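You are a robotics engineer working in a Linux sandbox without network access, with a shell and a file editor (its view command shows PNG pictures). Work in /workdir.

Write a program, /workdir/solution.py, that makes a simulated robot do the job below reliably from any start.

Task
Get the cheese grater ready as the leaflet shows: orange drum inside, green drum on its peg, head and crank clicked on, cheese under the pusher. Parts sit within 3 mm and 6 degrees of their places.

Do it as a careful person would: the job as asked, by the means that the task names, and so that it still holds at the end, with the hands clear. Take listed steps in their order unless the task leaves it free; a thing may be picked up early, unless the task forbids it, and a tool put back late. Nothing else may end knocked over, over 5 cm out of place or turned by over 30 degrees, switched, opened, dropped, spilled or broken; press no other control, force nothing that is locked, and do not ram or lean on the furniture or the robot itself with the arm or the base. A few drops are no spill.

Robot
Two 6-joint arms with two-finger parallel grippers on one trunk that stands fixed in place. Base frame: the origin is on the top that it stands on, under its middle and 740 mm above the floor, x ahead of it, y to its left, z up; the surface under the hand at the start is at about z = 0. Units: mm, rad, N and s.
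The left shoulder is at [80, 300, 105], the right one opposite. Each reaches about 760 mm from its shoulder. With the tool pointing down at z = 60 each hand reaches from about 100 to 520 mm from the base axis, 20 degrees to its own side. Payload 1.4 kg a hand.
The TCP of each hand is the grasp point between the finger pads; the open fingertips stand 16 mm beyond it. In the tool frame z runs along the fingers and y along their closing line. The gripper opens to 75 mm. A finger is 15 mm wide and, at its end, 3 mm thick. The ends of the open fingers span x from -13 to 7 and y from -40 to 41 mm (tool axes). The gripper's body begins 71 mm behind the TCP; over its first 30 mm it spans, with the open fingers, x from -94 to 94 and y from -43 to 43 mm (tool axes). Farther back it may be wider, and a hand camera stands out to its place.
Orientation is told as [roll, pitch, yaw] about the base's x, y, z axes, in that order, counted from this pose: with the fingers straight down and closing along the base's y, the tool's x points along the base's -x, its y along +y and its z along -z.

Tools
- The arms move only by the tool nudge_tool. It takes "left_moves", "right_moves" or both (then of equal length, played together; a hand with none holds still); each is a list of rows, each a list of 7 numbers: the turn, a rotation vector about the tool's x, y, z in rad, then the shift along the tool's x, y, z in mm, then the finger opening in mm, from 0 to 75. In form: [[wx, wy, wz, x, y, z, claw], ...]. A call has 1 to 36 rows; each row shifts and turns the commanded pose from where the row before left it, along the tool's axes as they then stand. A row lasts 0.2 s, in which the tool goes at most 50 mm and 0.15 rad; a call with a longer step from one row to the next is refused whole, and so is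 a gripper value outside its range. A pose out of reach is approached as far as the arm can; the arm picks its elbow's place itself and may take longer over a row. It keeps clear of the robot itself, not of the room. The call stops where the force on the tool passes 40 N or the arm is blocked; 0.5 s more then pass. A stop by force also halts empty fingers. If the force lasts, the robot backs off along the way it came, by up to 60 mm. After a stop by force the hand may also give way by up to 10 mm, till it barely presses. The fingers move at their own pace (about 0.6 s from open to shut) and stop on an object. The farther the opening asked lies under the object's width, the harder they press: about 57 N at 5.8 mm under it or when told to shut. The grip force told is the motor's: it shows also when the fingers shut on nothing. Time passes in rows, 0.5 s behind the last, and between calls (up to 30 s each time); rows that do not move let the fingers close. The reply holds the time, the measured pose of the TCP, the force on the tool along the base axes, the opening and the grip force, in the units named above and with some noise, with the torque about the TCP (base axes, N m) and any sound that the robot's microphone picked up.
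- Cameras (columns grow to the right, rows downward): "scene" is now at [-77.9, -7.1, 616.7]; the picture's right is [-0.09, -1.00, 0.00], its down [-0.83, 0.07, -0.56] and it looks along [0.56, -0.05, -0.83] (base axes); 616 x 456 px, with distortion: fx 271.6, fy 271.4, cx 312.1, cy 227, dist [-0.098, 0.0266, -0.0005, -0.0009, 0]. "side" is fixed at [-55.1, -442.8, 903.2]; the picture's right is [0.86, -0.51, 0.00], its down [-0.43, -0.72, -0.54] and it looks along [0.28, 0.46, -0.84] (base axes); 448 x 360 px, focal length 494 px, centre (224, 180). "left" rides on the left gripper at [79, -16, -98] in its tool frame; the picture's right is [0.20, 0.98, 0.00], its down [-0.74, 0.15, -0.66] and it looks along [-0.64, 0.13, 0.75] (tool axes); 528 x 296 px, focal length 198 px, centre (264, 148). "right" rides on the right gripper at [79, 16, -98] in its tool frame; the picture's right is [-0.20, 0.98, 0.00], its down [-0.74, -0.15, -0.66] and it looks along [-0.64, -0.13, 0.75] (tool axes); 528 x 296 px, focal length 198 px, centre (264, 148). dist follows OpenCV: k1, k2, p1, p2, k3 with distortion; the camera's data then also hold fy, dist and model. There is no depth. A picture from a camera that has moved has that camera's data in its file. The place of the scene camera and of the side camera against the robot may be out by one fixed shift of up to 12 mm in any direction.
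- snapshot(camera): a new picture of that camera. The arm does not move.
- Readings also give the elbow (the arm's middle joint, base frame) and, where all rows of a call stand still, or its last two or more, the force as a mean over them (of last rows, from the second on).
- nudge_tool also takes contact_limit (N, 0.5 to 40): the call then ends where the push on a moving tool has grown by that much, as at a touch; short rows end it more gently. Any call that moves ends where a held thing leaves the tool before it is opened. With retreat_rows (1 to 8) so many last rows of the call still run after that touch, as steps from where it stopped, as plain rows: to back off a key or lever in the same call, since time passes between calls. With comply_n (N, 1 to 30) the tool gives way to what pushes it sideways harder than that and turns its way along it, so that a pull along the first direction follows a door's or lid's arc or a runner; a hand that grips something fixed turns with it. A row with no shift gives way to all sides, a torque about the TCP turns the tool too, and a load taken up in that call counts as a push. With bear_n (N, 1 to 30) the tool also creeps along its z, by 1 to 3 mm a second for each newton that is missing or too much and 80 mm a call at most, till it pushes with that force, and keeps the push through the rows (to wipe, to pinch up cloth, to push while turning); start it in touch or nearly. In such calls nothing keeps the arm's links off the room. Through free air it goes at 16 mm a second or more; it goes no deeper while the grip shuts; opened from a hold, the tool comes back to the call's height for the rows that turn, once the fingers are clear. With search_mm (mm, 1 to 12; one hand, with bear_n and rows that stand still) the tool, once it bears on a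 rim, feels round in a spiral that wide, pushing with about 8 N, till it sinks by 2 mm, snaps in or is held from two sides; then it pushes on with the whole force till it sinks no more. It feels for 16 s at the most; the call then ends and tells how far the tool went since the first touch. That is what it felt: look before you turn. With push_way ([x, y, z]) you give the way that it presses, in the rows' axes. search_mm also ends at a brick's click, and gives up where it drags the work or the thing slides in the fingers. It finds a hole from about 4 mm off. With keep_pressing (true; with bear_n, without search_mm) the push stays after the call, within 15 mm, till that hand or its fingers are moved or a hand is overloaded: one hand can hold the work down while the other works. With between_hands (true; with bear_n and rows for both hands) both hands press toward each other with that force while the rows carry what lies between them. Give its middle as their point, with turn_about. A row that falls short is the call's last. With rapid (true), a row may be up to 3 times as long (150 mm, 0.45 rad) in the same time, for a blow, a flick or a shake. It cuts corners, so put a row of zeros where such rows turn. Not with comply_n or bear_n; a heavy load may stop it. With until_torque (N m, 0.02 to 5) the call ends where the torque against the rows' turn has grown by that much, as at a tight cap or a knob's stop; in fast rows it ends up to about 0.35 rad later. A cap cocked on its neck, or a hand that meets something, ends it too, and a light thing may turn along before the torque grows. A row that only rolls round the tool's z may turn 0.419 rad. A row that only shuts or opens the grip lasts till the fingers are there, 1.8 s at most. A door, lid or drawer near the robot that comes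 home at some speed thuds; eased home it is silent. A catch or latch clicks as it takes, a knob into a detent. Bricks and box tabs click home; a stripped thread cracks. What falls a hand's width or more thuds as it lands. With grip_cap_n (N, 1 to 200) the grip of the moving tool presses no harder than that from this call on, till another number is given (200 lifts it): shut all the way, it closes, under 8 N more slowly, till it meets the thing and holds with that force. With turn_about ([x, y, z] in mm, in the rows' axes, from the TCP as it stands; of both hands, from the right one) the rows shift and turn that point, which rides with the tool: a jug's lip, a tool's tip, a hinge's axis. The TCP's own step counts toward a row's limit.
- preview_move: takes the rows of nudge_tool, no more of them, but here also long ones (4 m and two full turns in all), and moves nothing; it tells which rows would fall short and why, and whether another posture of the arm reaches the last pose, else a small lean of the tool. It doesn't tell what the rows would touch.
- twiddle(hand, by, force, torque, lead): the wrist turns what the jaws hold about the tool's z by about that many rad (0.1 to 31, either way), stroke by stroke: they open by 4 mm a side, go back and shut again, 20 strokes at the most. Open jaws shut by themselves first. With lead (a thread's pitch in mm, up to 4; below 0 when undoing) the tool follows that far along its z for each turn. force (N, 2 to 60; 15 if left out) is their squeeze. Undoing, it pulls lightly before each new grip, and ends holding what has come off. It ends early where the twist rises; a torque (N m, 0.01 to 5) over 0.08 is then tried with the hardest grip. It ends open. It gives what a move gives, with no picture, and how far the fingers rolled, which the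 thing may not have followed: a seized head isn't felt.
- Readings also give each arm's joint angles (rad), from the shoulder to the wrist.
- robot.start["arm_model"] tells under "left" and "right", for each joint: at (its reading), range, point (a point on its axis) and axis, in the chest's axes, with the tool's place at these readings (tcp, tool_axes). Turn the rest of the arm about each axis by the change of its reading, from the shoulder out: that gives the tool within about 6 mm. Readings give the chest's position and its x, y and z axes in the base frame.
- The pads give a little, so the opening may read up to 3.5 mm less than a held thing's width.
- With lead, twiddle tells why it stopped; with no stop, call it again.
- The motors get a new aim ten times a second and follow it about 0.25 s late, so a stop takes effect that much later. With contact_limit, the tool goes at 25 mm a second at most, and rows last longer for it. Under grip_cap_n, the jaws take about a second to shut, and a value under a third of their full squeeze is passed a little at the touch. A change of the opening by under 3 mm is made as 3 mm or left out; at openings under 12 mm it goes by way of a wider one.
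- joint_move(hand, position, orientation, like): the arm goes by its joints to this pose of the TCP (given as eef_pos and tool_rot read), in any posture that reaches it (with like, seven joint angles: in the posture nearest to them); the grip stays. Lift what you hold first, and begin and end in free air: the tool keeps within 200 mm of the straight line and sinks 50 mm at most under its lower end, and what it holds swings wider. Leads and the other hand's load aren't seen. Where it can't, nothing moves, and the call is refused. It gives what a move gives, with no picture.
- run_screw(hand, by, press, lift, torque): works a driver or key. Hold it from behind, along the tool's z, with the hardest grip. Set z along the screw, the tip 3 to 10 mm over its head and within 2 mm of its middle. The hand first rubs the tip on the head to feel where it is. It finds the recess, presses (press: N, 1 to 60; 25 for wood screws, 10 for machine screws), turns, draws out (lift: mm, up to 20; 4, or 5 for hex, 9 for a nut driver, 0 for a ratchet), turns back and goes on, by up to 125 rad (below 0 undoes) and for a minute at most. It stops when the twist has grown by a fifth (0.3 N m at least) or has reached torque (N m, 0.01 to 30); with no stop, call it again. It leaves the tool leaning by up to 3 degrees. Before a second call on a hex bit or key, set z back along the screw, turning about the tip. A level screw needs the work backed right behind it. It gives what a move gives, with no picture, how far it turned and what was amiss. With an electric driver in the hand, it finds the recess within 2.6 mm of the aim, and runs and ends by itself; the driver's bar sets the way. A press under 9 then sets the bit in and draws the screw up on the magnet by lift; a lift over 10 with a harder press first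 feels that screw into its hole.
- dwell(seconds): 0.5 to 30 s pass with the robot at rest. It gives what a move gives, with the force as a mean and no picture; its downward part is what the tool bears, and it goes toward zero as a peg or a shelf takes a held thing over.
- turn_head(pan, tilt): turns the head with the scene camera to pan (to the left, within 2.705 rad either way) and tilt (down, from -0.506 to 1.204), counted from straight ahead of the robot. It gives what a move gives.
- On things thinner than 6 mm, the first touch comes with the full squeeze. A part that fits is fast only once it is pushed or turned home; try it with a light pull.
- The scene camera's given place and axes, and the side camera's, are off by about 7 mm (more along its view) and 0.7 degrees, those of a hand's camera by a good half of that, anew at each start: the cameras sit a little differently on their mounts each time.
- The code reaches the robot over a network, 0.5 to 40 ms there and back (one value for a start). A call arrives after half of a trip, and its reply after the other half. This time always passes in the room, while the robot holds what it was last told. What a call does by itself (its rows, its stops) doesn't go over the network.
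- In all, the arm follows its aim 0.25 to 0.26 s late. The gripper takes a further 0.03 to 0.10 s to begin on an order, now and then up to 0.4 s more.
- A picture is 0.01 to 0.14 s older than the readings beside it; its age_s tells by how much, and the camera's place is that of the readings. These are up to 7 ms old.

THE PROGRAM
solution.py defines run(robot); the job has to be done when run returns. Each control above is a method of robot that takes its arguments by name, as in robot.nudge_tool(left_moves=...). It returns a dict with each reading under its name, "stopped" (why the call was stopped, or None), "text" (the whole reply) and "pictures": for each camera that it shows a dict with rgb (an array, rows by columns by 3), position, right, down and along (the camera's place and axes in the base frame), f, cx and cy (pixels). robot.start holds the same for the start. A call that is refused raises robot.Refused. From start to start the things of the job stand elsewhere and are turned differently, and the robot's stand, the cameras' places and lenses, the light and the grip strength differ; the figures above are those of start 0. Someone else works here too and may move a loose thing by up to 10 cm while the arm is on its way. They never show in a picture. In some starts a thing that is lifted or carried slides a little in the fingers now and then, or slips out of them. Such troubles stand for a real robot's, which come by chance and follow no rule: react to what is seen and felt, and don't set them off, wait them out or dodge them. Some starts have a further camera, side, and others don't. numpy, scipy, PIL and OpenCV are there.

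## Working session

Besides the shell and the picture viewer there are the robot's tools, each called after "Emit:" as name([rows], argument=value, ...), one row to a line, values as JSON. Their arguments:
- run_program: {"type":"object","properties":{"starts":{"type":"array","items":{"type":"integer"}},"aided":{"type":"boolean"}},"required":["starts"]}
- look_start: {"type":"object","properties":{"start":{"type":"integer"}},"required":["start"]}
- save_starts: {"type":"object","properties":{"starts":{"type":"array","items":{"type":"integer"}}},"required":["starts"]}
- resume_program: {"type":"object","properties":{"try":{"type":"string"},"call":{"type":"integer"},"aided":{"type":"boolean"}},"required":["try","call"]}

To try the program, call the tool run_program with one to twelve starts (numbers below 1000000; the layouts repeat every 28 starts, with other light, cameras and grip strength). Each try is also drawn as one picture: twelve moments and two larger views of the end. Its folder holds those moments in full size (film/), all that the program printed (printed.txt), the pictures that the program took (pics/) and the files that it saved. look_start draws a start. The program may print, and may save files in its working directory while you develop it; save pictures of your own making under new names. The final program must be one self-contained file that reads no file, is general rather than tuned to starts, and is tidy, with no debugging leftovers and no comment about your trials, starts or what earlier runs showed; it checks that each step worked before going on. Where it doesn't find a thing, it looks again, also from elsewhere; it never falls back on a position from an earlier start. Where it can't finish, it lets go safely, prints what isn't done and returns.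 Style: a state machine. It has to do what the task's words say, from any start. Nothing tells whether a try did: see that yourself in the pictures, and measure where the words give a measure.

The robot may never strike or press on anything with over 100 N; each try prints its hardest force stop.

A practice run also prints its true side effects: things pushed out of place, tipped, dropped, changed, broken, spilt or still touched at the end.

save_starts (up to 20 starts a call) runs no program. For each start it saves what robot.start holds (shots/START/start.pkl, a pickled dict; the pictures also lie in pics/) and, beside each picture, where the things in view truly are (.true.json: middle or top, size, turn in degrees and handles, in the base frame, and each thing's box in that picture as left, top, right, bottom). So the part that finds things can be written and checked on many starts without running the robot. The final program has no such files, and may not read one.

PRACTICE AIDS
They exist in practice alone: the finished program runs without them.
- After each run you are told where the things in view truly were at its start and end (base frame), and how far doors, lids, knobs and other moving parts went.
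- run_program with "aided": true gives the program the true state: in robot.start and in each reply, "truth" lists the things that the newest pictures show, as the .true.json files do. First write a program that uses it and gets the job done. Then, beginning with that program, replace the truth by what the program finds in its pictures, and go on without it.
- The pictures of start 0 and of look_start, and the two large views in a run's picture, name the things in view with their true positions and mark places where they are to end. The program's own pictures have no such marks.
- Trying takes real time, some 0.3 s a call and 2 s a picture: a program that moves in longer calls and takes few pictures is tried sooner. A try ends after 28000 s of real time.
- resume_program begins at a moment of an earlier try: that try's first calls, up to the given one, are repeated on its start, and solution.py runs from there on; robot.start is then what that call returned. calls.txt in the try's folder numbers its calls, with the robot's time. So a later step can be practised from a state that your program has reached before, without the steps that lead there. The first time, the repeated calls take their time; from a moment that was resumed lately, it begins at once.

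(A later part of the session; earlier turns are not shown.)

```bash
cd /workdir; wc -l p/*.py; cat p/00_head.py p/10_geometry.py p/20_shapes.py
```

```text
   19 p/00_head.py
  176 p/10_geometry.py
  343 p/20_shapes.py
  116 p/30_body.py
  100 p/40_pictures.py
  233 p/45_world.py
  132 p/50_finding.py
  113 p/60_space.py
  220 p/65_plans.py
  238 p/70_skills.py
  125 p/80_job.py
    2 p/90_run.py
 1817 total
"""Sets up the rotary cheese grater with two arms.

The parts' shapes are fitted to the camera pictures, together with the arms' own errors. A planner picks hands, grips and
paths, and a state machine works through the leaflet's steps, looking at the result of each before it goes on.
Units are mm, rad and N; a pose is a 4 x 4 matrix.
"""

import math
from collections import namedtuple
from copy import copy, deepcopy
from functools import lru_cache
from itertools import islice

import cv2
import numpy as np
from scipy import ndimage
from scipy.sparse.csgraph import dijkstra
from scipy.spatial.transform import Rotation

# ---------------------------------------------------------------- geometry

X, Y, Z = np.eye(3)
SAME = np.eye(4)
DEG = math.pi / 180


def norm(v):
    return np.sqrt(np.einsum("...i,...i", v, v))


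def cross(a, b):
    a, b = np.asarray(a), np.asarray(b)
    return a.take((1, 2, 0), -1) * b.take((2, 0, 1), -1) - a.take((2, 0, 1), -1) * b.take((1, 2, 0), -1)


def unit(v):
    v = np.asarray(v, float)
    return v / (norm(v)[..., None] + 1e-12)


def shift(*offset):
    offset = np.asarray(offset if len(offset) == 3 else offset[0], float)
    T = np.tile(SAME, offset.shape[:-1] + (1, 1))
    T[..., :3, 3] = offset
    return T


def turn(axis, angle):
    """Turn (or array of turns) about the x, y or z axis."""
    i = ("xyz".index(axis) + 1) % 3
    j = (i + 1) % 3
    T = np.tile(SAME, np.shape(angle) + (1, 1))
    T[..., i, i] = T[..., j, j] = np.cos(angle)
    T[..., j, i] = np.sin(angle)
    T[..., i, j] = -T[..., j, i]
    return T


def all_round(n):
    return turn("z", np.arange(n) * 2 * math.pi / n)


def inv(T):
    return np.linalg.inv(T)


def apply(T, points):
    """Points (3 or n x 3) taken through a pose or through each of an array of poses."""
    points = np.asarray(points, float)
    if points.ndim == 1:
        return T[..., :3, :3] @ points + T[..., :3, 3]
    return points @ np.swapaxes(T[..., :3, :3], -1, -2) + T[..., None, :3, 3]


def from_step(step):
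    """Pose of a rotation vector and a shift."""
    T = shift(step[3:])
    T[:3, :3] = cv2.Rodrigues(np.array(step[:3], float))[0]
    return T


def to_step(T):
    return np.concatenate([Rotation.from_matrix(T[..., :3, :3]).as_rotvec(), T[..., :3, 3]], axis=-1)


def aligning(a, b):
    """The least turn that takes direction a to direction b."""
    return from_step([*(unit(cross(a, b)) * angle_between(a, b)), 0, 0, 0])


def angle_between(a, b):
    return np.arctan2(norm(cross(a, b)), np.sum(np.multiply(a, b), axis=-1))


def about(point, T):
    return shift(point) @ T @ shift(-np.asarray(point))


def twists(T):
    """Rows: how space moves (spin, speed at the origin) for unit turns about and shifts along the axes of T."""
    rows = np.zeros((6, 6))
    rows[:3, :3] = rows[3:, 3:] = T[:3, :3].T
    rows[:3, 3:] = cross(T[:3, 3], T[:3, :3].T)
    return rows


def spread(angle, distance):
    return np.repeat([angle, distance], 3).astype(float)


def heading(T):
    return math.atan2(T[1, 0], T[0, 0])


def wrap(angle):
    return (angle + math.pi) % (2 * math.pi) - math.pi


def grid(*axes):
    return np.stack(np.meshgrid(*axes, indexing="ij"), axis=-1).reshape(-1, len(axes)).astype(float)


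# ---------------------------------------------------------------- arm kinematics

HANDS = ("left", "right")
OTHER = {"left": "right", "right": "left"}
SIDE = {"left": 1.0, "right": -1.0}
BASE = {hand: shift(60, 300 * side, 0) for hand, side in SIDE.items()}
TOOL_DOWN = turn("y", math.pi)
SHOULDER, UPPER_ARM, FOREARM, WRIST_LINK, WRIST_TO_TCP = (20, 0, 105), 264, (245, 0, 60), 74, (44, 0, 166.3)
JOINT_AXES = (2, 1, 1, 1, 0, 2)
JOINT_LOW = np.array([-2.583, -1.535, 0.42, -1.535, -1.44, -2.059])
JOINT_HIGH = np.array([2.583, 2.059, 3.054, 1.535, 1.44, 2.059])


def joints_from_reading(hand, angles):
    s = SIDE[hand]
    return np.array([-s * angles[0], angles[1], angles[3], angles[4], s * (angles[5] - math.pi / 2), s * angles[6]])


def link_frames(hand, q):
    """Frames of turret, upper arm, forearm, wrist link, wrist housing and tool."""
    turret = BASE[hand] @ turn("z", q[..., 0])
    upper = turret @ shift(SHOULDER) @ turn("y", q[..., 1])
    fore = upper @ shift(0, 0, UPPER_ARM) @ turn("y", q[..., 2] - math.pi / 2)
    link = fore @ shift(FOREARM) @ turn("y", q[..., 3] - math.pi / 2)
    housing = link @ shift(0, 0, -WRIST_LINK) @ turn("x", q[..., 4])
    tool = housing @ turn("z", q[..., 5]) @ (TOOL_DOWN @ shift(WRIST_TO_TCP))
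    return turret, upper, fore, link, housing, tool


def forward(hand, q):
    return link_frames(hand, q)[-1]


def joint_twists(hand, q):
    frames = link_frames(hand, q)
    return np.array([twists(frames[min(j, 4)])[axis] for j, axis in enumerate(JOINT_AXES)])


def joint_torques(hand, q, force, point):
    """What a force at a point does at each joint, in N m."""
    return joint_twists(hand, q) @ np.r_[cross(point, force), force] / 1000


def joint_room(q):
    return np.minimum(q - JOINT_LOW, JOINT_HIGH - q).min(axis=-1)


def inverse(hand, T):
    """Joint angles for tool poses; joint_room of them is negative where a pose is out of reach."""
    wrist = apply(T, -np.array(WRIST_TO_TCP)) - BASE[hand][:3, 3]
    yaw = np.arctan2(wrist[..., 1], wrist[..., 0])
    M = turn("z", -yaw) @ T @ TOOL_DOWN
    pitch, roll = np.arctan2(M[..., 0, 2], M[..., 2, 2]), np.arctan2(M[..., 1, 0], M[..., 1, 1])
    lean = np.arcsin(np.clip(-M[..., 1, 2], -1, 1))
    out = np.hypot(wrist[..., 0], wrist[..., 1]) - SHOULDER[0] + WRIST_LINK * np.sin(pitch)
    up = wrist[..., 2] - SHOULDER[2] + WRIST_LINK * np.cos(pitch)
    fore = norm(FOREARM)
    bend = np.arccos(np.clip((out ** 2 + up ** 2 - UPPER_ARM ** 2 - fore ** 2) / (2 * UPPER_ARM * fore), -1, 1))
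    shoulder = np.arctan2(out, up) - np.arctan2(fore * np.sin(bend), UPPER_ARM + fore * np.cos(bend))
    elbow = bend + math.atan2(FOREARM[2], FOREARM[0])
    return np.stack([yaw, shoulder, elbow, wrap(pitch + math.pi - shoulder - elbow), lean, roll], axis=-1)


def own_weight_torques(hand, q):
    masses = ((1, 1.2, (0, 0, 130)), (2, 1.0, (120, 0, 50)), (3, 0.45, (0, 0, -50)), (4, 0.4, (0, 0, 0)),
              (5, 0.7, (-35, 0, -95)))
    frames, axes, total = link_frames(hand, q), joint_twists(hand, q), np.zeros(6)
    for link, kg, centre in masses:
        weight = -9.81 * kg * Z
        total[:link + 1] += axes[:link + 1] @ np.r_[cross(apply(frames[link], centre), weight), weight] / 1000
    return total


# ---------------------------------------------------------------- shapes

RED, GREEN, ORANGE, YELLOW, WHITE, GREY, WOOD, BEECH, PAPER, BLACK = range(10)


def circle(radius, z, n=32):
    return apply(all_round(n), (radius, 0, z))


def rectangle(length, width, z, corner=0.0):
    arc = np.linspace(0, 1, 6 if corner else 1)
    return np.array([(sx * (length / 2 - corner) + corner * math.cos(a), sy * (width / 2 - corner) + corner * math.sin(a), z)
                     for k, (sx, sy) in enumerate(((1, 1), (-1, 1), (-1, -1), (1, -1))) for a in (k + arc) * math.pi / 2])


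def lathe(profile, colour, T=SAME, n=32):
    return [apply(T, circle(r, z, n)) for r, z in profile], colour


def stack(profile, colour, T=SAME, corner=0.0):
    return [apply(T, rectangle(a, b, z, corner)) for a, b, z in profile], colour


class Mesh:
    """Solids, each lofted through a list of rings, with the edges that can show in a picture."""

    def __init__(self, *lofts):
        vertices, faces, colours = [], [], []
        for rings, colour in lofts:
            n, first, looped = len(rings[0]), len(vertices), np.allclose(rings[0], rings[-1])
            bands = colour if isinstance(colour, list) else [colour] * (len(rings) - 1)
            count = len(rings) - looped
            vertices += list(np.concatenate(rings[:count]))
            for k, band in enumerate(bands):
                low, high = first + k * n, first + (k + 1) % count * n
                for i in range(n):
                    j = (i + 1) % n
                    faces += [(low + i, low + j, high + j), (low + i, high + j, high + i)]
                    colours += [band, band]
            last = len(vertices) - n
            for i in range(1, 1 if looped else n - 1):
                faces += [(first, first + i + 1, first + i), (last, last + i, last + i + 1)]
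                colours += [bands[0], bands[-1]]
        self.vertices, self.faces, self.colours = np.array(vertices), np.array(faces), np.array(colours)
        self.corners = self.vertices[self.faces]
        spans = cross(self.corners[:, 1] - self.corners[:, 0], self.corners[:, 2] - self.corners[:, 0])
        self.areas, self.normals = norm(spans) / 2, unit(spans)
        self.offsets = (self.normals * self.corners[:, 0]).sum(1)
        owner = {(f[i], f[(i + 1) % 3]): k for k, f in enumerate(faces) for i in range(3)}
        edges = np.array([(a, b, k, owner[b, a]) for (a, b), k in owner.items() if a < b])
        bend = (self.normals[edges[:, 2]] * self.normals[edges[:, 3]]).sum(1)
        painted = self.colours[edges[:, 2]] != self.colours[edges[:, 3]]
        keep = (bend < 0.999) | painted
        self.edges, self.sharp = edges[keep], ((bend < 0.5) | painted)[keep]
        self.half = np.ptp(self.vertices, axis=0) / 2
        self.centre = self.vertices.min(0) + self.half
        self.radius = norm(self.vertices - self.centre).max()

    def facing(self, eye):
        return self.normals @ eye > self.offsets

    def edge_samples(self, eye, spacing):
        """Points along the outlines and creases seen from eye, their directions and faces, and which are outline."""
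        front = self.facing(eye)
        f0, f1 = front[self.edges[:, 2]], front[self.edges[:, 3]]
        use = (f0 != f1) | (f0 & self.sharp)
        edges = np.where(f0[use, None], self.edges[use], self.edges[use][:, [1, 0, 3, 2]])
        a, b = self.vertices[edges[:, 0]], self.vertices[edges[:, 1]]
        arcs = angle_between(a - eye, b - eye) + 1e-9
        ends = np.cumsum(arcs)
        marks = np.arange(spacing / 2, arcs.sum() - 1e-6, spacing)
        k = np.searchsorted(ends, marks)
        points = b[k] + (a - b)[k] * ((ends[k] - marks) / arcs[k])[:, None]
        return points, unit(b - a)[k], edges[k, 2], (f0 != f1)[use][k]

    def surface_samples(self, n):
        """Points spread evenly over the surface, and their faces."""
        faces = np.searchsorted(np.cumsum(self.areas), (np.arange(n) + 0.5) / n * self.areas.sum())
        shares = np.random.default_rng(0).dirichlet(np.ones(3), n)
        return (self.corners[faces] * shares[:, :, None]).sum(1), faces

    def hides(self, eye, points):
        """Which points lie behind the mesh as seen from eye."""
        rays, middle = points - eye, self.centre - eye
        near = (norm(cross(unit(rays), middle)) < self.radius) & (norm(rays) > norm(middle) - self.radius)
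        if near.any():
            a, b, c = np.swapaxes(self.corners[self.facing(eye)] - eye, 0, 1)
            planes = np.stack([cross(b, c), cross(c, a), cross(a, b)])
            shares = np.float32(planes / ((planes[0] * a).sum(1)[:, None] - 1e-9)) @ np.float32(rays[near].T)
            near[near] = ((shares.min(0) > 0) & (shares.sum(0) > 1 + 1.2 / norm(rays[near]))).any(0)
        return near


class Prism:
    """Obstacle: an upright rounded rectangle that may taper or be hollow."""

    def __init__(self, length, width, low, high, T=SAME, corner=0.0, taper=0.0, wall=0.0):
        self.pose = T @ shift(0, 0, (low + high) / 2)
        self.half = np.array([length / 2 - corner, width / 2 - corner, (high - low) / 2])
        self.corner, self.taper, self.wall = corner, taper, wall

    def distance(self, T, points):
        x, y, z = apply(inv(T @ self.pose), points).T
        side = self.beyond(abs(x) - self.half[0], abs(y) - self.half[1]) - self.corner
        side -= self.taper * np.clip(z, -self.half[2], self.half[2])
        if self.wall:
            side = abs(side + self.wall / 2) - self.wall / 2
        return self.beyond(side, abs(z) - self.half[2])

    @staticmethod
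    def beyond(a, b):
        return np.where((a > 0) & (b > 0), np.sqrt(a * a + b * b), np.maximum(a, b))


def cylinder(radius, low, high, T=SAME, **more):
    return Prism(2 * radius, 2 * radius, low, high, T, radius, **more)


# ---------------------------------------------------------------- the robot's own shape

OPEN = 75.0
CAMERA = {hand: shift(78.66, -16.29 * s, -97.9 - 0.5 * s) @ turn("z", (90 - 11.71 * s) * DEG) @ turn("x", -41.05 * DEG)
          for hand, s in SIDE.items()}
# A finger's sections along the tool's z: z, least x, most x, thickness, set-back of its inner face.
FINGER = np.array([(-73, -90.5, 6, 18.4, 5), (-61, -90.5, 6, 18.4, 5), (-55, -67.8, 6.8, 21.1, 2.8), (-40, -49, 8.2, 15.2, 1.4),
                   (-20, -33.1, 8, 7.4, 0.6), (0, -14.2, 7.5, 4.4, -0.7), (16, -2.8, 4.7, 3, 0.2)])


@lru_cache(maxsize=64)
def gripper_mesh(opening):
    fingers = [([rectangle(b - a, t, z) + ((a + b) / 2, s * ((opening + t) / 2 + back), 0) for z, a, b, t, back in FINGER], BLACK)
               for s in (1, -1)]
    return Mesh(*fingers, stack([(92, 86, -92), (92, 86, -70)], BLACK, shift(-44, 0, 0)),
                lathe([(33, -195), (33, -92)], BLACK, shift(-44, 0, 0), 12))


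def ball_row(a, b, n):
    return np.linspace(a, b, n)


def finger_balls():
    balls = []
    for z, n in ((14, 2), (7, 3), (-1, 3), (-11, 3), (-22, 4), (-35, 4), (-49, 4), (-66, 5)):
        low, high, thick, back = (np.interp(z, FINGER[:, 0], FINGER[:, k]) for k in range(1, 5))
        r = thick / 2
        balls += [(x, back + r, z, r + (14 - z) / 25) for x in np.linspace(low + r, high - r, n)]
    return np.array(balls)


FINGER_BALLS = finger_balls()
PALM_BALLS = np.vstack([np.c_[grid((-78, -44, -10), (-30, 0, 30), (-85,)), np.full(9, 19)],
                        ball_row((-44, 0, -120, 38), (-44, 0, -180, 38), 3)])
ARM_BALLS = {1: np.vstack([(0, 0, 10, 52), ball_row((0, 0, 70, 42), (0, 0, 200, 42), 4), (0, 0, 258, 52)]),
             2: np.vstack([ball_row((70, 0, 60, 38), (240, 0, 60, 42), 5), (15, 0, 52, 52)]),
             3: np.array([(40, 0, -38, 38), (66, 0, -70, 44)], float)}
TRUNK_BALLS = np.vstack([(0, 0, 20, 66), (0, 0, 60, 62), ball_row((-8, 0, 110, 32), (-170, 0, 560, 32), 12),
                         *[(60, 300 * s, z, 48) for s in (1, -1) for z in (15, 55)]])


def hand_balls(hand, opening):
    """Balls (x, y, z, radius) that cover the gripper and its camera, in the tool's frame, for one or many openings."""
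    camera = ball_row((0, 0, -128, 18), (*apply(CAMERA[hand], (0, 0, -10)), 21), 4)
    balls = np.vstack([FINGER_BALLS, FINGER_BALLS * (1, -1, 1, 1), PALM_BALLS, camera])
    sides = np.repeat([0.5, -0.5, 0], [len(FINGER_BALLS), len(FINGER_BALLS), len(PALM_BALLS) + len(camera)])
    return balls + np.multiply.outer(opening, np.outer(sides, (0, 1, 0, 0)))


def robot_balls(hand, q, in_tool):
    """Centres and radii of the balls that cover an arm; those of the upper arm come first, those in the tool last."""
    frames = link_frames(hand, q)
    groups = {**ARM_BALLS, 5: in_tool}
    return (np.concatenate([apply(frames[link], balls[..., :3]) for link, balls in groups.items()], axis=-2),
            np.concatenate([balls[(0,) * (balls.ndim - 2)][:, 3] for balls in groups.values()]))


# ---------------------------------------------------------------- the grater's parts

Grip = namedtuple("Grip", "pose width opening cost")


def grips(point, closing, width, tilts, way=-Z, pad=6.0, gap=11.0, cost=0.0):
    """Tool poses that pinch a part at a point: coming along `way`, tilted about the closing line, either way round."""
    found = []
    for y in (unit(closing), -unit(closing)):
        T = shift(point)
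        T[:3, :3] = np.column_stack([unit(cross(y, way)), y, cross(unit(cross(y, way)), y)])
        found += [Grip(T @ turn("y", tilt * DEG) @ shift(0, 0, -pad), width, min(OPEN, width + 2 * gap),
                       cost + 0.4 * (tilt / 90) ** 2) for tilt in tilts]
    return found


class Shape:
    """A part as cameras and planner know it: its twins (turns that leave it the same), rests and grips."""

    def __init__(self, mesh, prisms, twins=SAME[None], rests=(SAME,), holds=(), weight=0.0, solid=None, squeeze=200):
        self.mesh, self.solid, self.prisms, self.twins, self.weight = mesh, solid or mesh, prisms, twins, weight
        self.squeeze = squeeze
        self.round = len(twins) > 4 and np.allclose(twins[:, 2, 2], 1)
        self.rests = [self.laid(R) for R in rests]
        self.points = self.spread(np.vstack([mesh.vertices, mesh.surface_samples(300)[0]]), 48)
        self.grips = [grip for grip in holds if self.fits(grip)]

    def laid(self, R):
        """The part turned by R, its middle over the origin and its lowest point on z = 0."""
        return shift(*-apply(R, self.mesh.centre)[:2], -apply(R, self.mesh.vertices)[:, 2].min()) @ R

    def spread(self, points, n):
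        chosen, gaps = [], norm(points - self.mesh.centre)
        for _ in range(n):
            chosen.append(points[gaps.argmax()])
            gaps = np.minimum(gaps, norm(points - chosen[-1]))
        return np.array(chosen)

    def fits(self, grip):
        balls = hand_balls("left", grip.opening)
        return (self.distance(SAME, apply(grip.pose, balls[:, :3])) - balls[:, 3]).min() > 3

    def distance(self, T, points):
        return np.min([prism.distance(T, points) for prism in self.prisms], axis=0)

    def twin_near(self, T, other):
        """Of the poses that look the same as T, the one nearest to another pose."""
        if self.round:
            D = inv(T) @ other
            return T @ turn("z", math.atan2(D[1, 0] - D[0, 1], D[0, 0] + D[1, 1]))
        twins = T @ self.twins
        return twins[(twins[:, :3, :3] * other[:3, :3]).sum((1, 2)).argmax()]

    def mismatch(self, T, other):
        """How far the middle is off and by what angle the part is turned."""
        return (norm(apply(T, self.mesh.centre) - apply(other, self.mesh.centre)),
                norm(to_step(inv(self.twin_near(T, other)) @ other)[:3]))


BOARD_TOP, PLATE_TOP, POST_TOP, HOPPER_TOP = 12.0, 17.5, 85.4, 141.0
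POST, PEG, RING = shift(40.1, -35.3, 0), shift(35.2, 53.1, 0), shift(-48.3, -35.4, 0)
HOPPER, BARREL = shift(7.2, 0, 0), shift(0, 0, 59.2) @ turn("y", math.pi / 2)


def stand_shape():
    mesh = Mesh(stack([(200, 180, 0), (200, 180, PLATE_TOP - 2), (196, 176, PLATE_TOP)], RED, corner=25),
                lathe([(29.6, PLATE_TOP + 0.05), (24.1, POST_TOP)], RED, POST),
                stack([(29.5, 17.6, POST_TOP + 0.05), (29.5, 17.6, 108)], WHITE, POST),
                lathe([(22.5, PLATE_TOP + 0.05), (22.5, 32.5), (18.5, 40.5)], WHITE, PEG))
    prisms = [Prism(200, 180, 0, PLATE_TOP + 2, corner=25), cylinder(27.5, 0, POST_TOP, POST, taper=-0.081),
              Prism(30, 18, POST_TOP, 108, POST), cylinder(22.5, 0, 40.5, PEG)]
    holds = [grip for closing in all_round(24)[:12, :3, 0]
             for grip in grips(apply(POST, (0, 0, 72)), closing, 51, [0], gap=12, cost=4 * norm(cross(closing, unit(POST[:3, 3]))) ** 2)]
    return Shape(mesh, prisms, holds=holds, weight=13.0)


def head_shape():
    def saddle(length, width, z=None, side=1):
        ys = np.linspace(-width / 2, width / 2, 7)
        return np.array([(7.2 + s * length / 2, s * y, 59.2 + side * math.sqrt(31.8 ** 2 - y * y) if z is None else z)
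                         for s in (1, -1) for y in ys])

    hopper = [saddle(51.1, 44.9), saddle(51.1, 44.9, HOPPER_TOP), saddle(46.1, 39.9, HOPPER_TOP), saddle(46.1, 39.9)]
    foot = [saddle(44, 33.7, 0), saddle(44, 33.7, side=-1), saddle(31, 19, side=-1), saddle(31, 19, 0)]
    barrel = [(8.3, 43), (8.3, 38), (27.9, 38), (27.9, -40), (30, -43), (32, -43), (32, 43), (8.3, 43)]
    mesh = Mesh((hopper + hopper[:1], RED), (foot + foot[:1], RED), lathe(barrel, RED, BARREL))
    prisms = [Prism(44, 34, 0, 40, HOPPER), cylinder(32, -43, 43, BARREL), Prism(51.1, 44.9, 80, HOPPER_TOP, HOPPER, wall=2.5)]
    tilts = range(-100, 101, 10)
    holds = grips((7.2, 0, 120), Y, 44.9, tilts, pad=2) + grips((7.2, 0, 120), X, 51.1, tilts, pad=2)
    rests = [SAME, turn("y", 90 * DEG), turn("y", -90 * DEG), turn("x", 87 * DEG), turn("x", -87 * DEG), turn("x", math.pi)]
    return Shape(mesh, prisms, rests=rests, holds=holds, weight=1.5)


def drum_shape(colour):
    profile = [(23.4, 85), (23.4, 15.5), (23.4, 0), (29, 0), (29, 15.5), (27.2, 15.5), (27.2, 90.2), (27.3, 92.6), (7.8, 92.6), (7.8, 105.5)]
    mesh = Mesh(lathe(profile, [GREY] + [colour] * 4 + [GREY] + [colour] * 3),
                lathe([(5.7, 105.55), (5.7, 119.6), (4.3, 121)], WHITE, n=12))
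    tilts = range(-100, 101, 10)
    holds = grips((0, 0, 76), Y, 54.4, tilts)[:len(tilts)] + grips((0, 0, 55), Y, 54.4, tilts)[:len(tilts)]
    if colour == ORANGE:
        holds += grips((0, 0, 5), Y, 58, (-65, -58, -52, -45, 45, 52, 58, 65), Z, pad=8, cost=0.3)[:8]
    return Shape(mesh, [cylinder(28.5, 0, 92.6), cylinder(7.8, 92.6, 121)], all_round(24), [SAME, turn("x", 91 * DEG)],
                 holds, weight=0.9)


def cup_shape():
    mesh = Mesh(lathe([(35.8, 0), (44.5, 58), (41.7, 58), (33, 3)], WHITE))
    prisms = [cylinder(40.2, 0, 58, taper=0.15, wall=3), cylinder(36, 0, 3)]
    holds = grips((41.2, 0, 45), (1, 0, -0.15), 2.9, range(-60, 61, 15), gap=13)
    return Shape(mesh, prisms, all_round(24), [SAME, turn("x", 81.4 * DEG), turn("x", math.pi)], holds, weight=0.5,
                 solid=Mesh(lathe([(35.8, 0), (44.5, 58)], WHITE)))


def pusher_shape():
    mesh = Mesh(stack([(42.8, 37.8, 0), (42.8, 37.8, 54.9), (52, 46, 54.9), (52, 46, 64)], WHITE))
    tilts = range(-100, 101, 10)
    holds = grips((0, 0, 59), Y, 46, tilts, pad=4) + grips((0, 0, 59), X, 52, tilts, pad=4)
    rests = [SAME, turn("x", 85.5 * DEG), turn("y", 85 * DEG), turn("x", math.pi)]
    return Shape(mesh, [Prism(43, 38, 0, 55), Prism(52, 46, 55, 64)], all_round(2), rests, holds, weight=0.5)


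def crank_shape():
    knob = shift(65.3, 0, 0)
    mesh = Mesh(lathe([(13, 0), (13, 19.3)], WHITE, n=24), stack([(66, 16.9, 0), (66, 16.9, 6.9)], WHITE, shift(42, 0, 0)),
                lathe([(7.8, 6.95), (10.8, 12), (10.8, 41), (7.8, 46)], RED, knob, 16))
    prisms = [cylinder(13, 0, 19.3), Prism(75, 17, 0, 7, shift(37.5, 0, 0)), cylinder(11, 0, 46, knob)]
    holds = [grip for T in all_round(12)[:6] for grip in grips((0, 0, 11.5), T[:3, 1], 26, range(-48, 49, 12), pad=9)]
    holds += [grip for y in (X, Y) for grip in grips((65.3, 0, 28), y, 21.6, range(-90, 91, 15), pad=9, cost=1.0)]
    return Shape(mesh, prisms, rests=[SAME, turn("x", 90 * DEG), turn("x", -90 * DEG)], holds=holds, weight=0.3)


def cheese_shape():
    twins = np.tile(SAME, (24, 1, 1))
    twins[:, :3, :3] = Rotation.create_group("O").as_matrix()
    return Shape(Mesh(stack([(36, 36, 0), (36, 36, 36)], YELLOW)), [Prism(36, 36, 0, 36)], about((0, 0, 18), twins),
                 holds=grips((0, 0, 31), Y, 36, range(-60, 61, 10), pad=10)[:13], weight=0.5, squeeze=4)


def leaflet_shape():
    slope = shift(0, -96, 2) @ turn("x", 60 * DEG) @ shift(0, 156, 0)
    return Shape(Mesh(stack([(422, 313, -3), (422, 313, 0)], PAPER, slope)), [Prism(440, 330, -170, 8, slope)],
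                 solid=Mesh(stack([(420, 190, 0), (420, 190, 1)], PAPER)))


def board_shape():
    rim = [(680, 240, 6), (720, 280, 6), (720, 280, BOARD_TOP), (680, 240, BOARD_TOP), (680, 240, 6)]
    return Shape(Mesh(stack([(720, 280, 0), (720, 280, BOARD_TOP)], BEECH)), [Prism(720, 280, -20, BOARD_TOP)], all_round(2),
                 solid=Mesh(stack(rim, BEECH)))


SHAPES = {"stand": stand_shape(), "green drum": drum_shape(GREEN), "board": board_shape(), "orange drum": drum_shape(ORANGE),
          "head": head_shape(), "cheese": cheese_shape(), "leaflet": leaflet_shape(), "cup": cup_shape(),
          "crank": crank_shape(), "pusher": pusher_shape()}
SCENERY = ("board", "leaflet")

# Where each part belongs, in the leaflet's order: on which part, its pose there, the way out (in that part's axes), its
# own point that goes in first, how far it slides in, from how much farther out it comes straight, how far short of its
# place it is let go, the push that seats it, and how well it has to be aimed.
Seat = namedtuple("Seat", "host pose out tip depth lead short push slack")
SEATS = {"cup": Seat("stand", RING @ shift(0, 0, PLATE_TOP), Z, (0, 0, 0), 8, 25, 0, 2, 1.0),
         "green drum": Seat("stand", PEG @ shift(0, 0, PLATE_TOP), Z, (0, 0, 0), 23, 25, 0, 3, 1.5),
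         "head": Seat("stand", POST @ shift(0, 0, POST_TOP) @ inv(HOPPER), Z, (7.2, 0, 0), 23, 25, 0, 28, 0.7),
         "orange drum": Seat("head", BARREL @ shift(0, 0, -57), -X, (0, 0, 92.6), 79, 45, 0, 3, 1.0),
         "crank": Seat("head", BARREL @ shift(0, 0, 48.5), X, (0, 0, 0), 16, 25, 0, 28, 0.7),
         "cheese": Seat("head", HOPPER @ shift(0, 0, 86.4), Z, (0, 0, 0), 55, 25, 34, 0, 1.0),
         "pusher": Seat("head", HOPPER @ shift(0, 0, 122.4), Z, (0, 0, 0), 19, 25, 3, 0, 0.7)}
```

```bash
cd /workdir; cat p/30_body.py p/40_pictures.py
```

```text
# ---------------------------------------------------------------- driving the arms

STIFFNESS = np.array([80.0, 80, 80, 10, 10, 10])
FRICTION_LAG = np.array([0.003, 0.009, 0.007, 0.009, 0.008, 0.007])
FORCE_STEP = 2.0
Posture = namedtuple("Posture", "q way width torque")


class Trouble(Exception):
    """A step did not go as planned."""


class Stopped(Trouble):
    """The robot cut a move short."""


class NoWay(Trouble):
    """The planner sees no way to do something."""


class Arm:
    """One arm's readings, and what it has been told: joint angles, opening, and the force it is to exert."""

    def __init__(self, hand, reading):
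        self.hand, self.way, self.trim = hand, np.zeros(6), np.zeros(6)
        self.force, self.force_now, self.force_at = np.zeros(3), np.zeros(3), np.zeros(3)
        self.read(reading)
        self.aim, self.goal, self.claw = self.q, self.q, min(OPEN, self.width)

    def read(self, reading):
        tool = shift(reading[self.hand + "_eef_pos"])
        tool[:3, :3] = Rotation.from_euler("xyz", reading[self.hand + "_tool_rot"]).as_matrix() @ TOOL_DOWN[:3, :3]
        by_pose, by_joints = inverse(self.hand, tool), joints_from_reading(self.hand, reading[self.hand + "_joint angles"])
        self.q = by_joints + 0.7 * np.clip(by_pose - by_joints, -0.004, 0.004)
        self.width = reading[self.hand + "_grip_width"]

    def load(self, q):
        return joint_torques(self.hand, q, self.force_now, apply(forward(self.hand, q), self.force_at))

    def posture(self):
        return Posture(self.q, self.way, self.width, own_weight_torques(self.hand, self.q) - self.load(self.q))

    def row_to(self, before, q):
        """The row that brings the soft joints to q against friction and load."""
        self.goal, self.way = q, np.clip(self.way + (q - before) / 0.003, -1, 1)
        missing = self.force - self.force_now
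        self.force_now = self.force_now + unit(missing) * min(norm(missing), FORCE_STEP)
        aim = q + self.way * FRICTION_LAG + self.load(q) / STIFFNESS + self.trim
        aim = np.clip(aim, JOINT_LOW + 0.012, JOINT_HIGH - 0.012)
        while True:
            step = to_step(inv(forward(self.hand, self.aim)) @ forward(self.hand, aim))
            if norm(step[:3]) < 0.149 and norm(step[3:]) < 49.5:
                self.aim = aim
                return [*map(float, step), float(self.claw)]
            aim = aim + 0.1 * (self.aim - aim)


def paced(hand, corners, speed=1.0, least=1):
    """Joint angles, one set a row, along straight lines through the corners, starting and ending gently."""
    fine = np.vstack([np.linspace(a, b, 16)[:-1] for a, b in zip(corners, corners[1:])] + [corners[-1]])
    tools = forward(hand, fine)
    steps = to_step(inv(tools[:-1]) @ tools[1:])
    rows = np.max([norm(steps[:, :3]) / 0.125, norm(steps[:, 3:]) / 38, abs(np.diff(fine, axis=0)).max(1) / 0.18], axis=0)
    along = np.r_[0, np.cumsum(rows + 1e-9)] / speed
    n = max(least, int(along[-1] + 3) if along[-1] > 0.4 else 1)
    pace = np.minimum(np.minimum(np.arange(1, n + 1), np.arange(n, 0, -1)), 3)
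    marks = np.cumsum(pace) / pace.sum() * along[-1]
    return np.column_stack([np.interp(marks, along, column) for column in fine.T])


class Body:
    """The robot's controls."""

    def __init__(self, robot):
        self.robot, self.clicks = robot, 0
        self.arms = {hand: Arm(hand, robot.start) for hand in HANDS}
        self.gains = {camera: balancing_gains(data["rgb"]) for camera, data in robot.start["pictures"].items()}
        self.fixed_cameras = [camera for camera in self.gains if camera not in HANDS]

    def postures(self):
        return {hand: arm.posture() for hand, arm in self.arms.items()}

    def send(self, rows, **options):
        try:
            reply = self.robot.nudge_tool(**{hand + "_moves": moves for hand, moves in rows.items()}, **options)
        except self.robot.Refused as refusal:
            raise Trouble(f"a move was refused: {refusal}") from None
        self.clicks += any("click" in str(value) for key, value in reply.items() if "sound" in key)
        for hand, arm in self.arms.items():
            arm.read(reply)
            if reply["stopped"] or any(key.startswith(hand) and "reach" in key for key in reply):
                arm.aim = arm.q
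        if reply["stopped"]:
            raise Stopped(reply["stopped"])

    def play(self, paths):
        """Runs the arms through their lists of joint angles together, and rests for a row."""
        n = max(map(len, paths.values())) + 1
        paths = {hand: np.vstack([self.arms[hand].q, path, *[path[-1]] * (n - len(path))]) for hand, path in paths.items()}
        for first in range(0, n, 36):
            self.send({hand: [self.arms[hand].row_to(*path[k:k + 2]) for k in range(first, min(n, first + 36))]
                       for hand, path in paths.items()})

    def set_claw(self, hand, opening, squeeze=200):
        self.arms[hand].claw = float(opening)
        self.send({hand: [[0, 0, 0, 0, 0, 0, float(opening)]] * 3}, grip_cap_n=squeeze)

    def pictures(self, cameras):
        postures = self.postures()
        pictures = [Picture(camera, self.robot.snapshot(camera=camera)["pictures"][camera], self.gains[camera], postures)
                    for camera in cameras]
        for hand, arm in self.arms.items():
            arm.q = postures[hand].q
        return pictures


# ---------------------------------------------------------------- pictures

# For each colour: the mean and the spread of its red-green and green-blue shares.
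HUES = np.array([(.43, .045, .15, .04), (-.13, .24, .08, .09), (.28, .18, .07, .05), (.17, .24, .05, .06), (.03, .04, .035, .035),
                 (.07, .08, .06, .05), (.085, .09, .04, .035), (.08, .09, .04, .035), (.03, .04, .035, .035),
                 (.02, .01, .05, .04)], np.float32)


def chroma(rgb):
    return (rgb[..., :2] - rgb[..., 1:]) / (rgb[..., :1] + rgb[..., 1:2] + rgb[..., 2:] + 15)


def likeness(shares, hue):
    gap = (shares - hue[..., :2]) / hue[..., 2:]
    return np.exp(-0.5 * (gap[..., 0] ** 2 + gap[..., 1] ** 2))


def balancing_gains(rgb):
    """Gains for a camera's three channels that give the wood in its picture the usual hue."""
    rgb = np.float32(rgb).reshape(-1, 3)
    wood = rgb[(likeness(chroma(rgb), HUES[WOOD]) > 0.35) & (rgb.sum(1) > 150)]
    if len(wood) < len(rgb) / 20:
        return np.ones(3, np.float32)
    return np.float32((0.427, 0.334, 0.239) / np.median(wood / wood.sum(1, keepdims=True), axis=0))


class Picture:
    """An undistorted, colour-balanced picture, with the camera's pose as read and the arms' postures at the time."""

    def __init__(self, camera, data, gains, postures):
        self.camera, self.postures, self.f = camera, postures, data["f"]
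        self.centre = np.array([data["cx"], data["cy"]]) - 0.5
        self.lens = np.array([[self.f, 0, self.centre[0]], [0, self.f, self.centre[1]], [0, 0, 1]])
        self.rgb = np.float32(data["rgb"]) * gains
        if "dist" in data:
            bent = self.lens + np.diag([0, data["fy"] - self.f, 0])
            self.rgb = cv2.undistort(self.rgb, bent, np.array(data["dist"], float), None, self.lens)
        self.size = np.array(self.rgb.shape[1::-1])
        self.given = shift(data["position"])
        self.given[:3, :3] = Rotation.from_matrix(np.column_stack([data["right"], data["down"], data["along"]])).as_matrix()
        if camera in HANDS:
            postures[camera] = postures[camera]._replace(q=inverse(camera, self.given @ inv(CAMERA[camera])))
        self.robot_depth, self.marked_from = None, SAME

    def pixels(self, points):
        return points[..., :2] / np.maximum(points[..., 2:], 1) * self.f + self.centre

    def paint(self, canvas, mesh, T, value, faces=True):
        """Fills the silhouette of a mesh whose pose in the camera's frame is T."""
        corners = apply(T, mesh.vertices)[mesh.faces[mesh.facing(inv(T)[:3, 3]) & faces]]
        for triangle in np.int32(self.pixels(corners[corners[..., 2].max(1) > 10]).round()):
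            cv2.fillConvexPoly(canvas, triangle, value)

    def mark_robot(self, balls, radii, tool):
        """Notes for each pixel the depth from which the robot blocks the view; all is given in the camera's frame."""
        depth = np.full(self.rgb.shape[:2], 1e4, np.float32)
        across = unit(cross(balls, Y))
        rims = circle(1, 0, 12)[:, :2] @ np.stack([across, cross(across, unit(balls))], 1) * radii[:, None, None]
        rims = np.int32(self.pixels(balls[:, None] + rims))
        for k in np.argsort(-balls[:, 2]):
            if balls[k, 2] > radii[k] / 2:
                cv2.fillConvexPoly(depth, rims[k], balls[k, 2])
        if self.camera in HANDS:
            self.paint(depth, gripper_mesh(self.postures[self.camera].width), tool, 140)
        self.robot_depth = cv2.erode(depth, np.ones((7, 7)))

    def shows(self, pixels, depth):
        u, v = np.clip(pixels.round(), 0, self.size - 1).astype(int).T
        return (depth > 10) & (pixels > 2).all(1) & (pixels < self.size - 3).all(1) & (depth < self.robot_depth[v, u])

    def colours_at(self, pixels):
        return cv2.remap(self.rgb, np.float32(pixels), None, cv2.INTER_LINEAR, borderMode=cv2.BORDER_REPLICATE)

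    def colour_map(self, colour):
        """How much each pixel speaks for a colour. White and the board are told by their brightness too, and the leaflet
        by there being no wood to see where it stands."""
        shares, light = chroma(self.rgb), self.rgb.sum(-1)
        alike, wood = likeness(shares, HUES[colour]), likeness(shares, HUES[WOOD]) > 0.55
        light /= np.percentile(np.r_[light[wood], 300], 90)
        special = {WHITE: np.clip(2 * alike ** 2 * np.clip(light / 0.3 - 1, 0, 1) - 0.2, 0, 1), WOOD: wood,
                   BEECH: wood * np.clip((light - 0.75) / 0.4, -1, 1), PAPER: np.where(wood, -2, alike)}
        return np.float32(special.get(colour, np.clip(2 * alike - 0.2, 0, 1)))

    def find_edges(self, pixels, normals, colours, outline, reach):
        """How far along each outward normal the likeliest edge of that colour lies, and how clear it is (0 to 1)."""
        steps = np.arange(-reach - 3, reach + 4)
        line = pixels[:, None] + normals[:, None] * steps[:, None]
        profile = sum(self.colours_at(line + aside * normals[:, None, ::-1] * (1, -1)) for aside in (-1, 0, 1)) / 3
        shares, light = chroma(profile), np.log(profile.sum(-1) + 30)
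        contrast = np.hypot(light[:, 4:-2] - light[:, 2:-4], 4 * norm(shares[:, 4:-2] - shares[:, 2:-4]))
        slope = norm(profile[:, 2:] - profile[:, :-2])
        alike = likeness(shares, HUES[colours, None])
        merit = contrast / (contrast + 0.25) * (slope[:, 2:-2] >= slope[:, 1:-3]) * (slope[:, 2:-2] > slope[:, 3:-1])
        merit *= (0.1 + np.sqrt(alike[:, 1:-5])) * np.where(outline[:, None], 1.2 - 0.7 * alike[:, 5:-1], 1)
        i, k = np.arange(len(pixels)), (merit * np.exp(-(steps[3:-3] / reach) ** 2)).argmax(1)
        a, b, c = slope[i, k + 1], slope[i, k + 2], slope[i, k + 3]
        offset = steps[k + 3] + np.clip((a - c) / (2 * (a - 2 * b + c) - 1e-6), -0.5, 0.5)
        return offset, np.clip(2 * merit[i, k] - 0.1, 0, 1) * (contrast[i, k] > 0.08)
```

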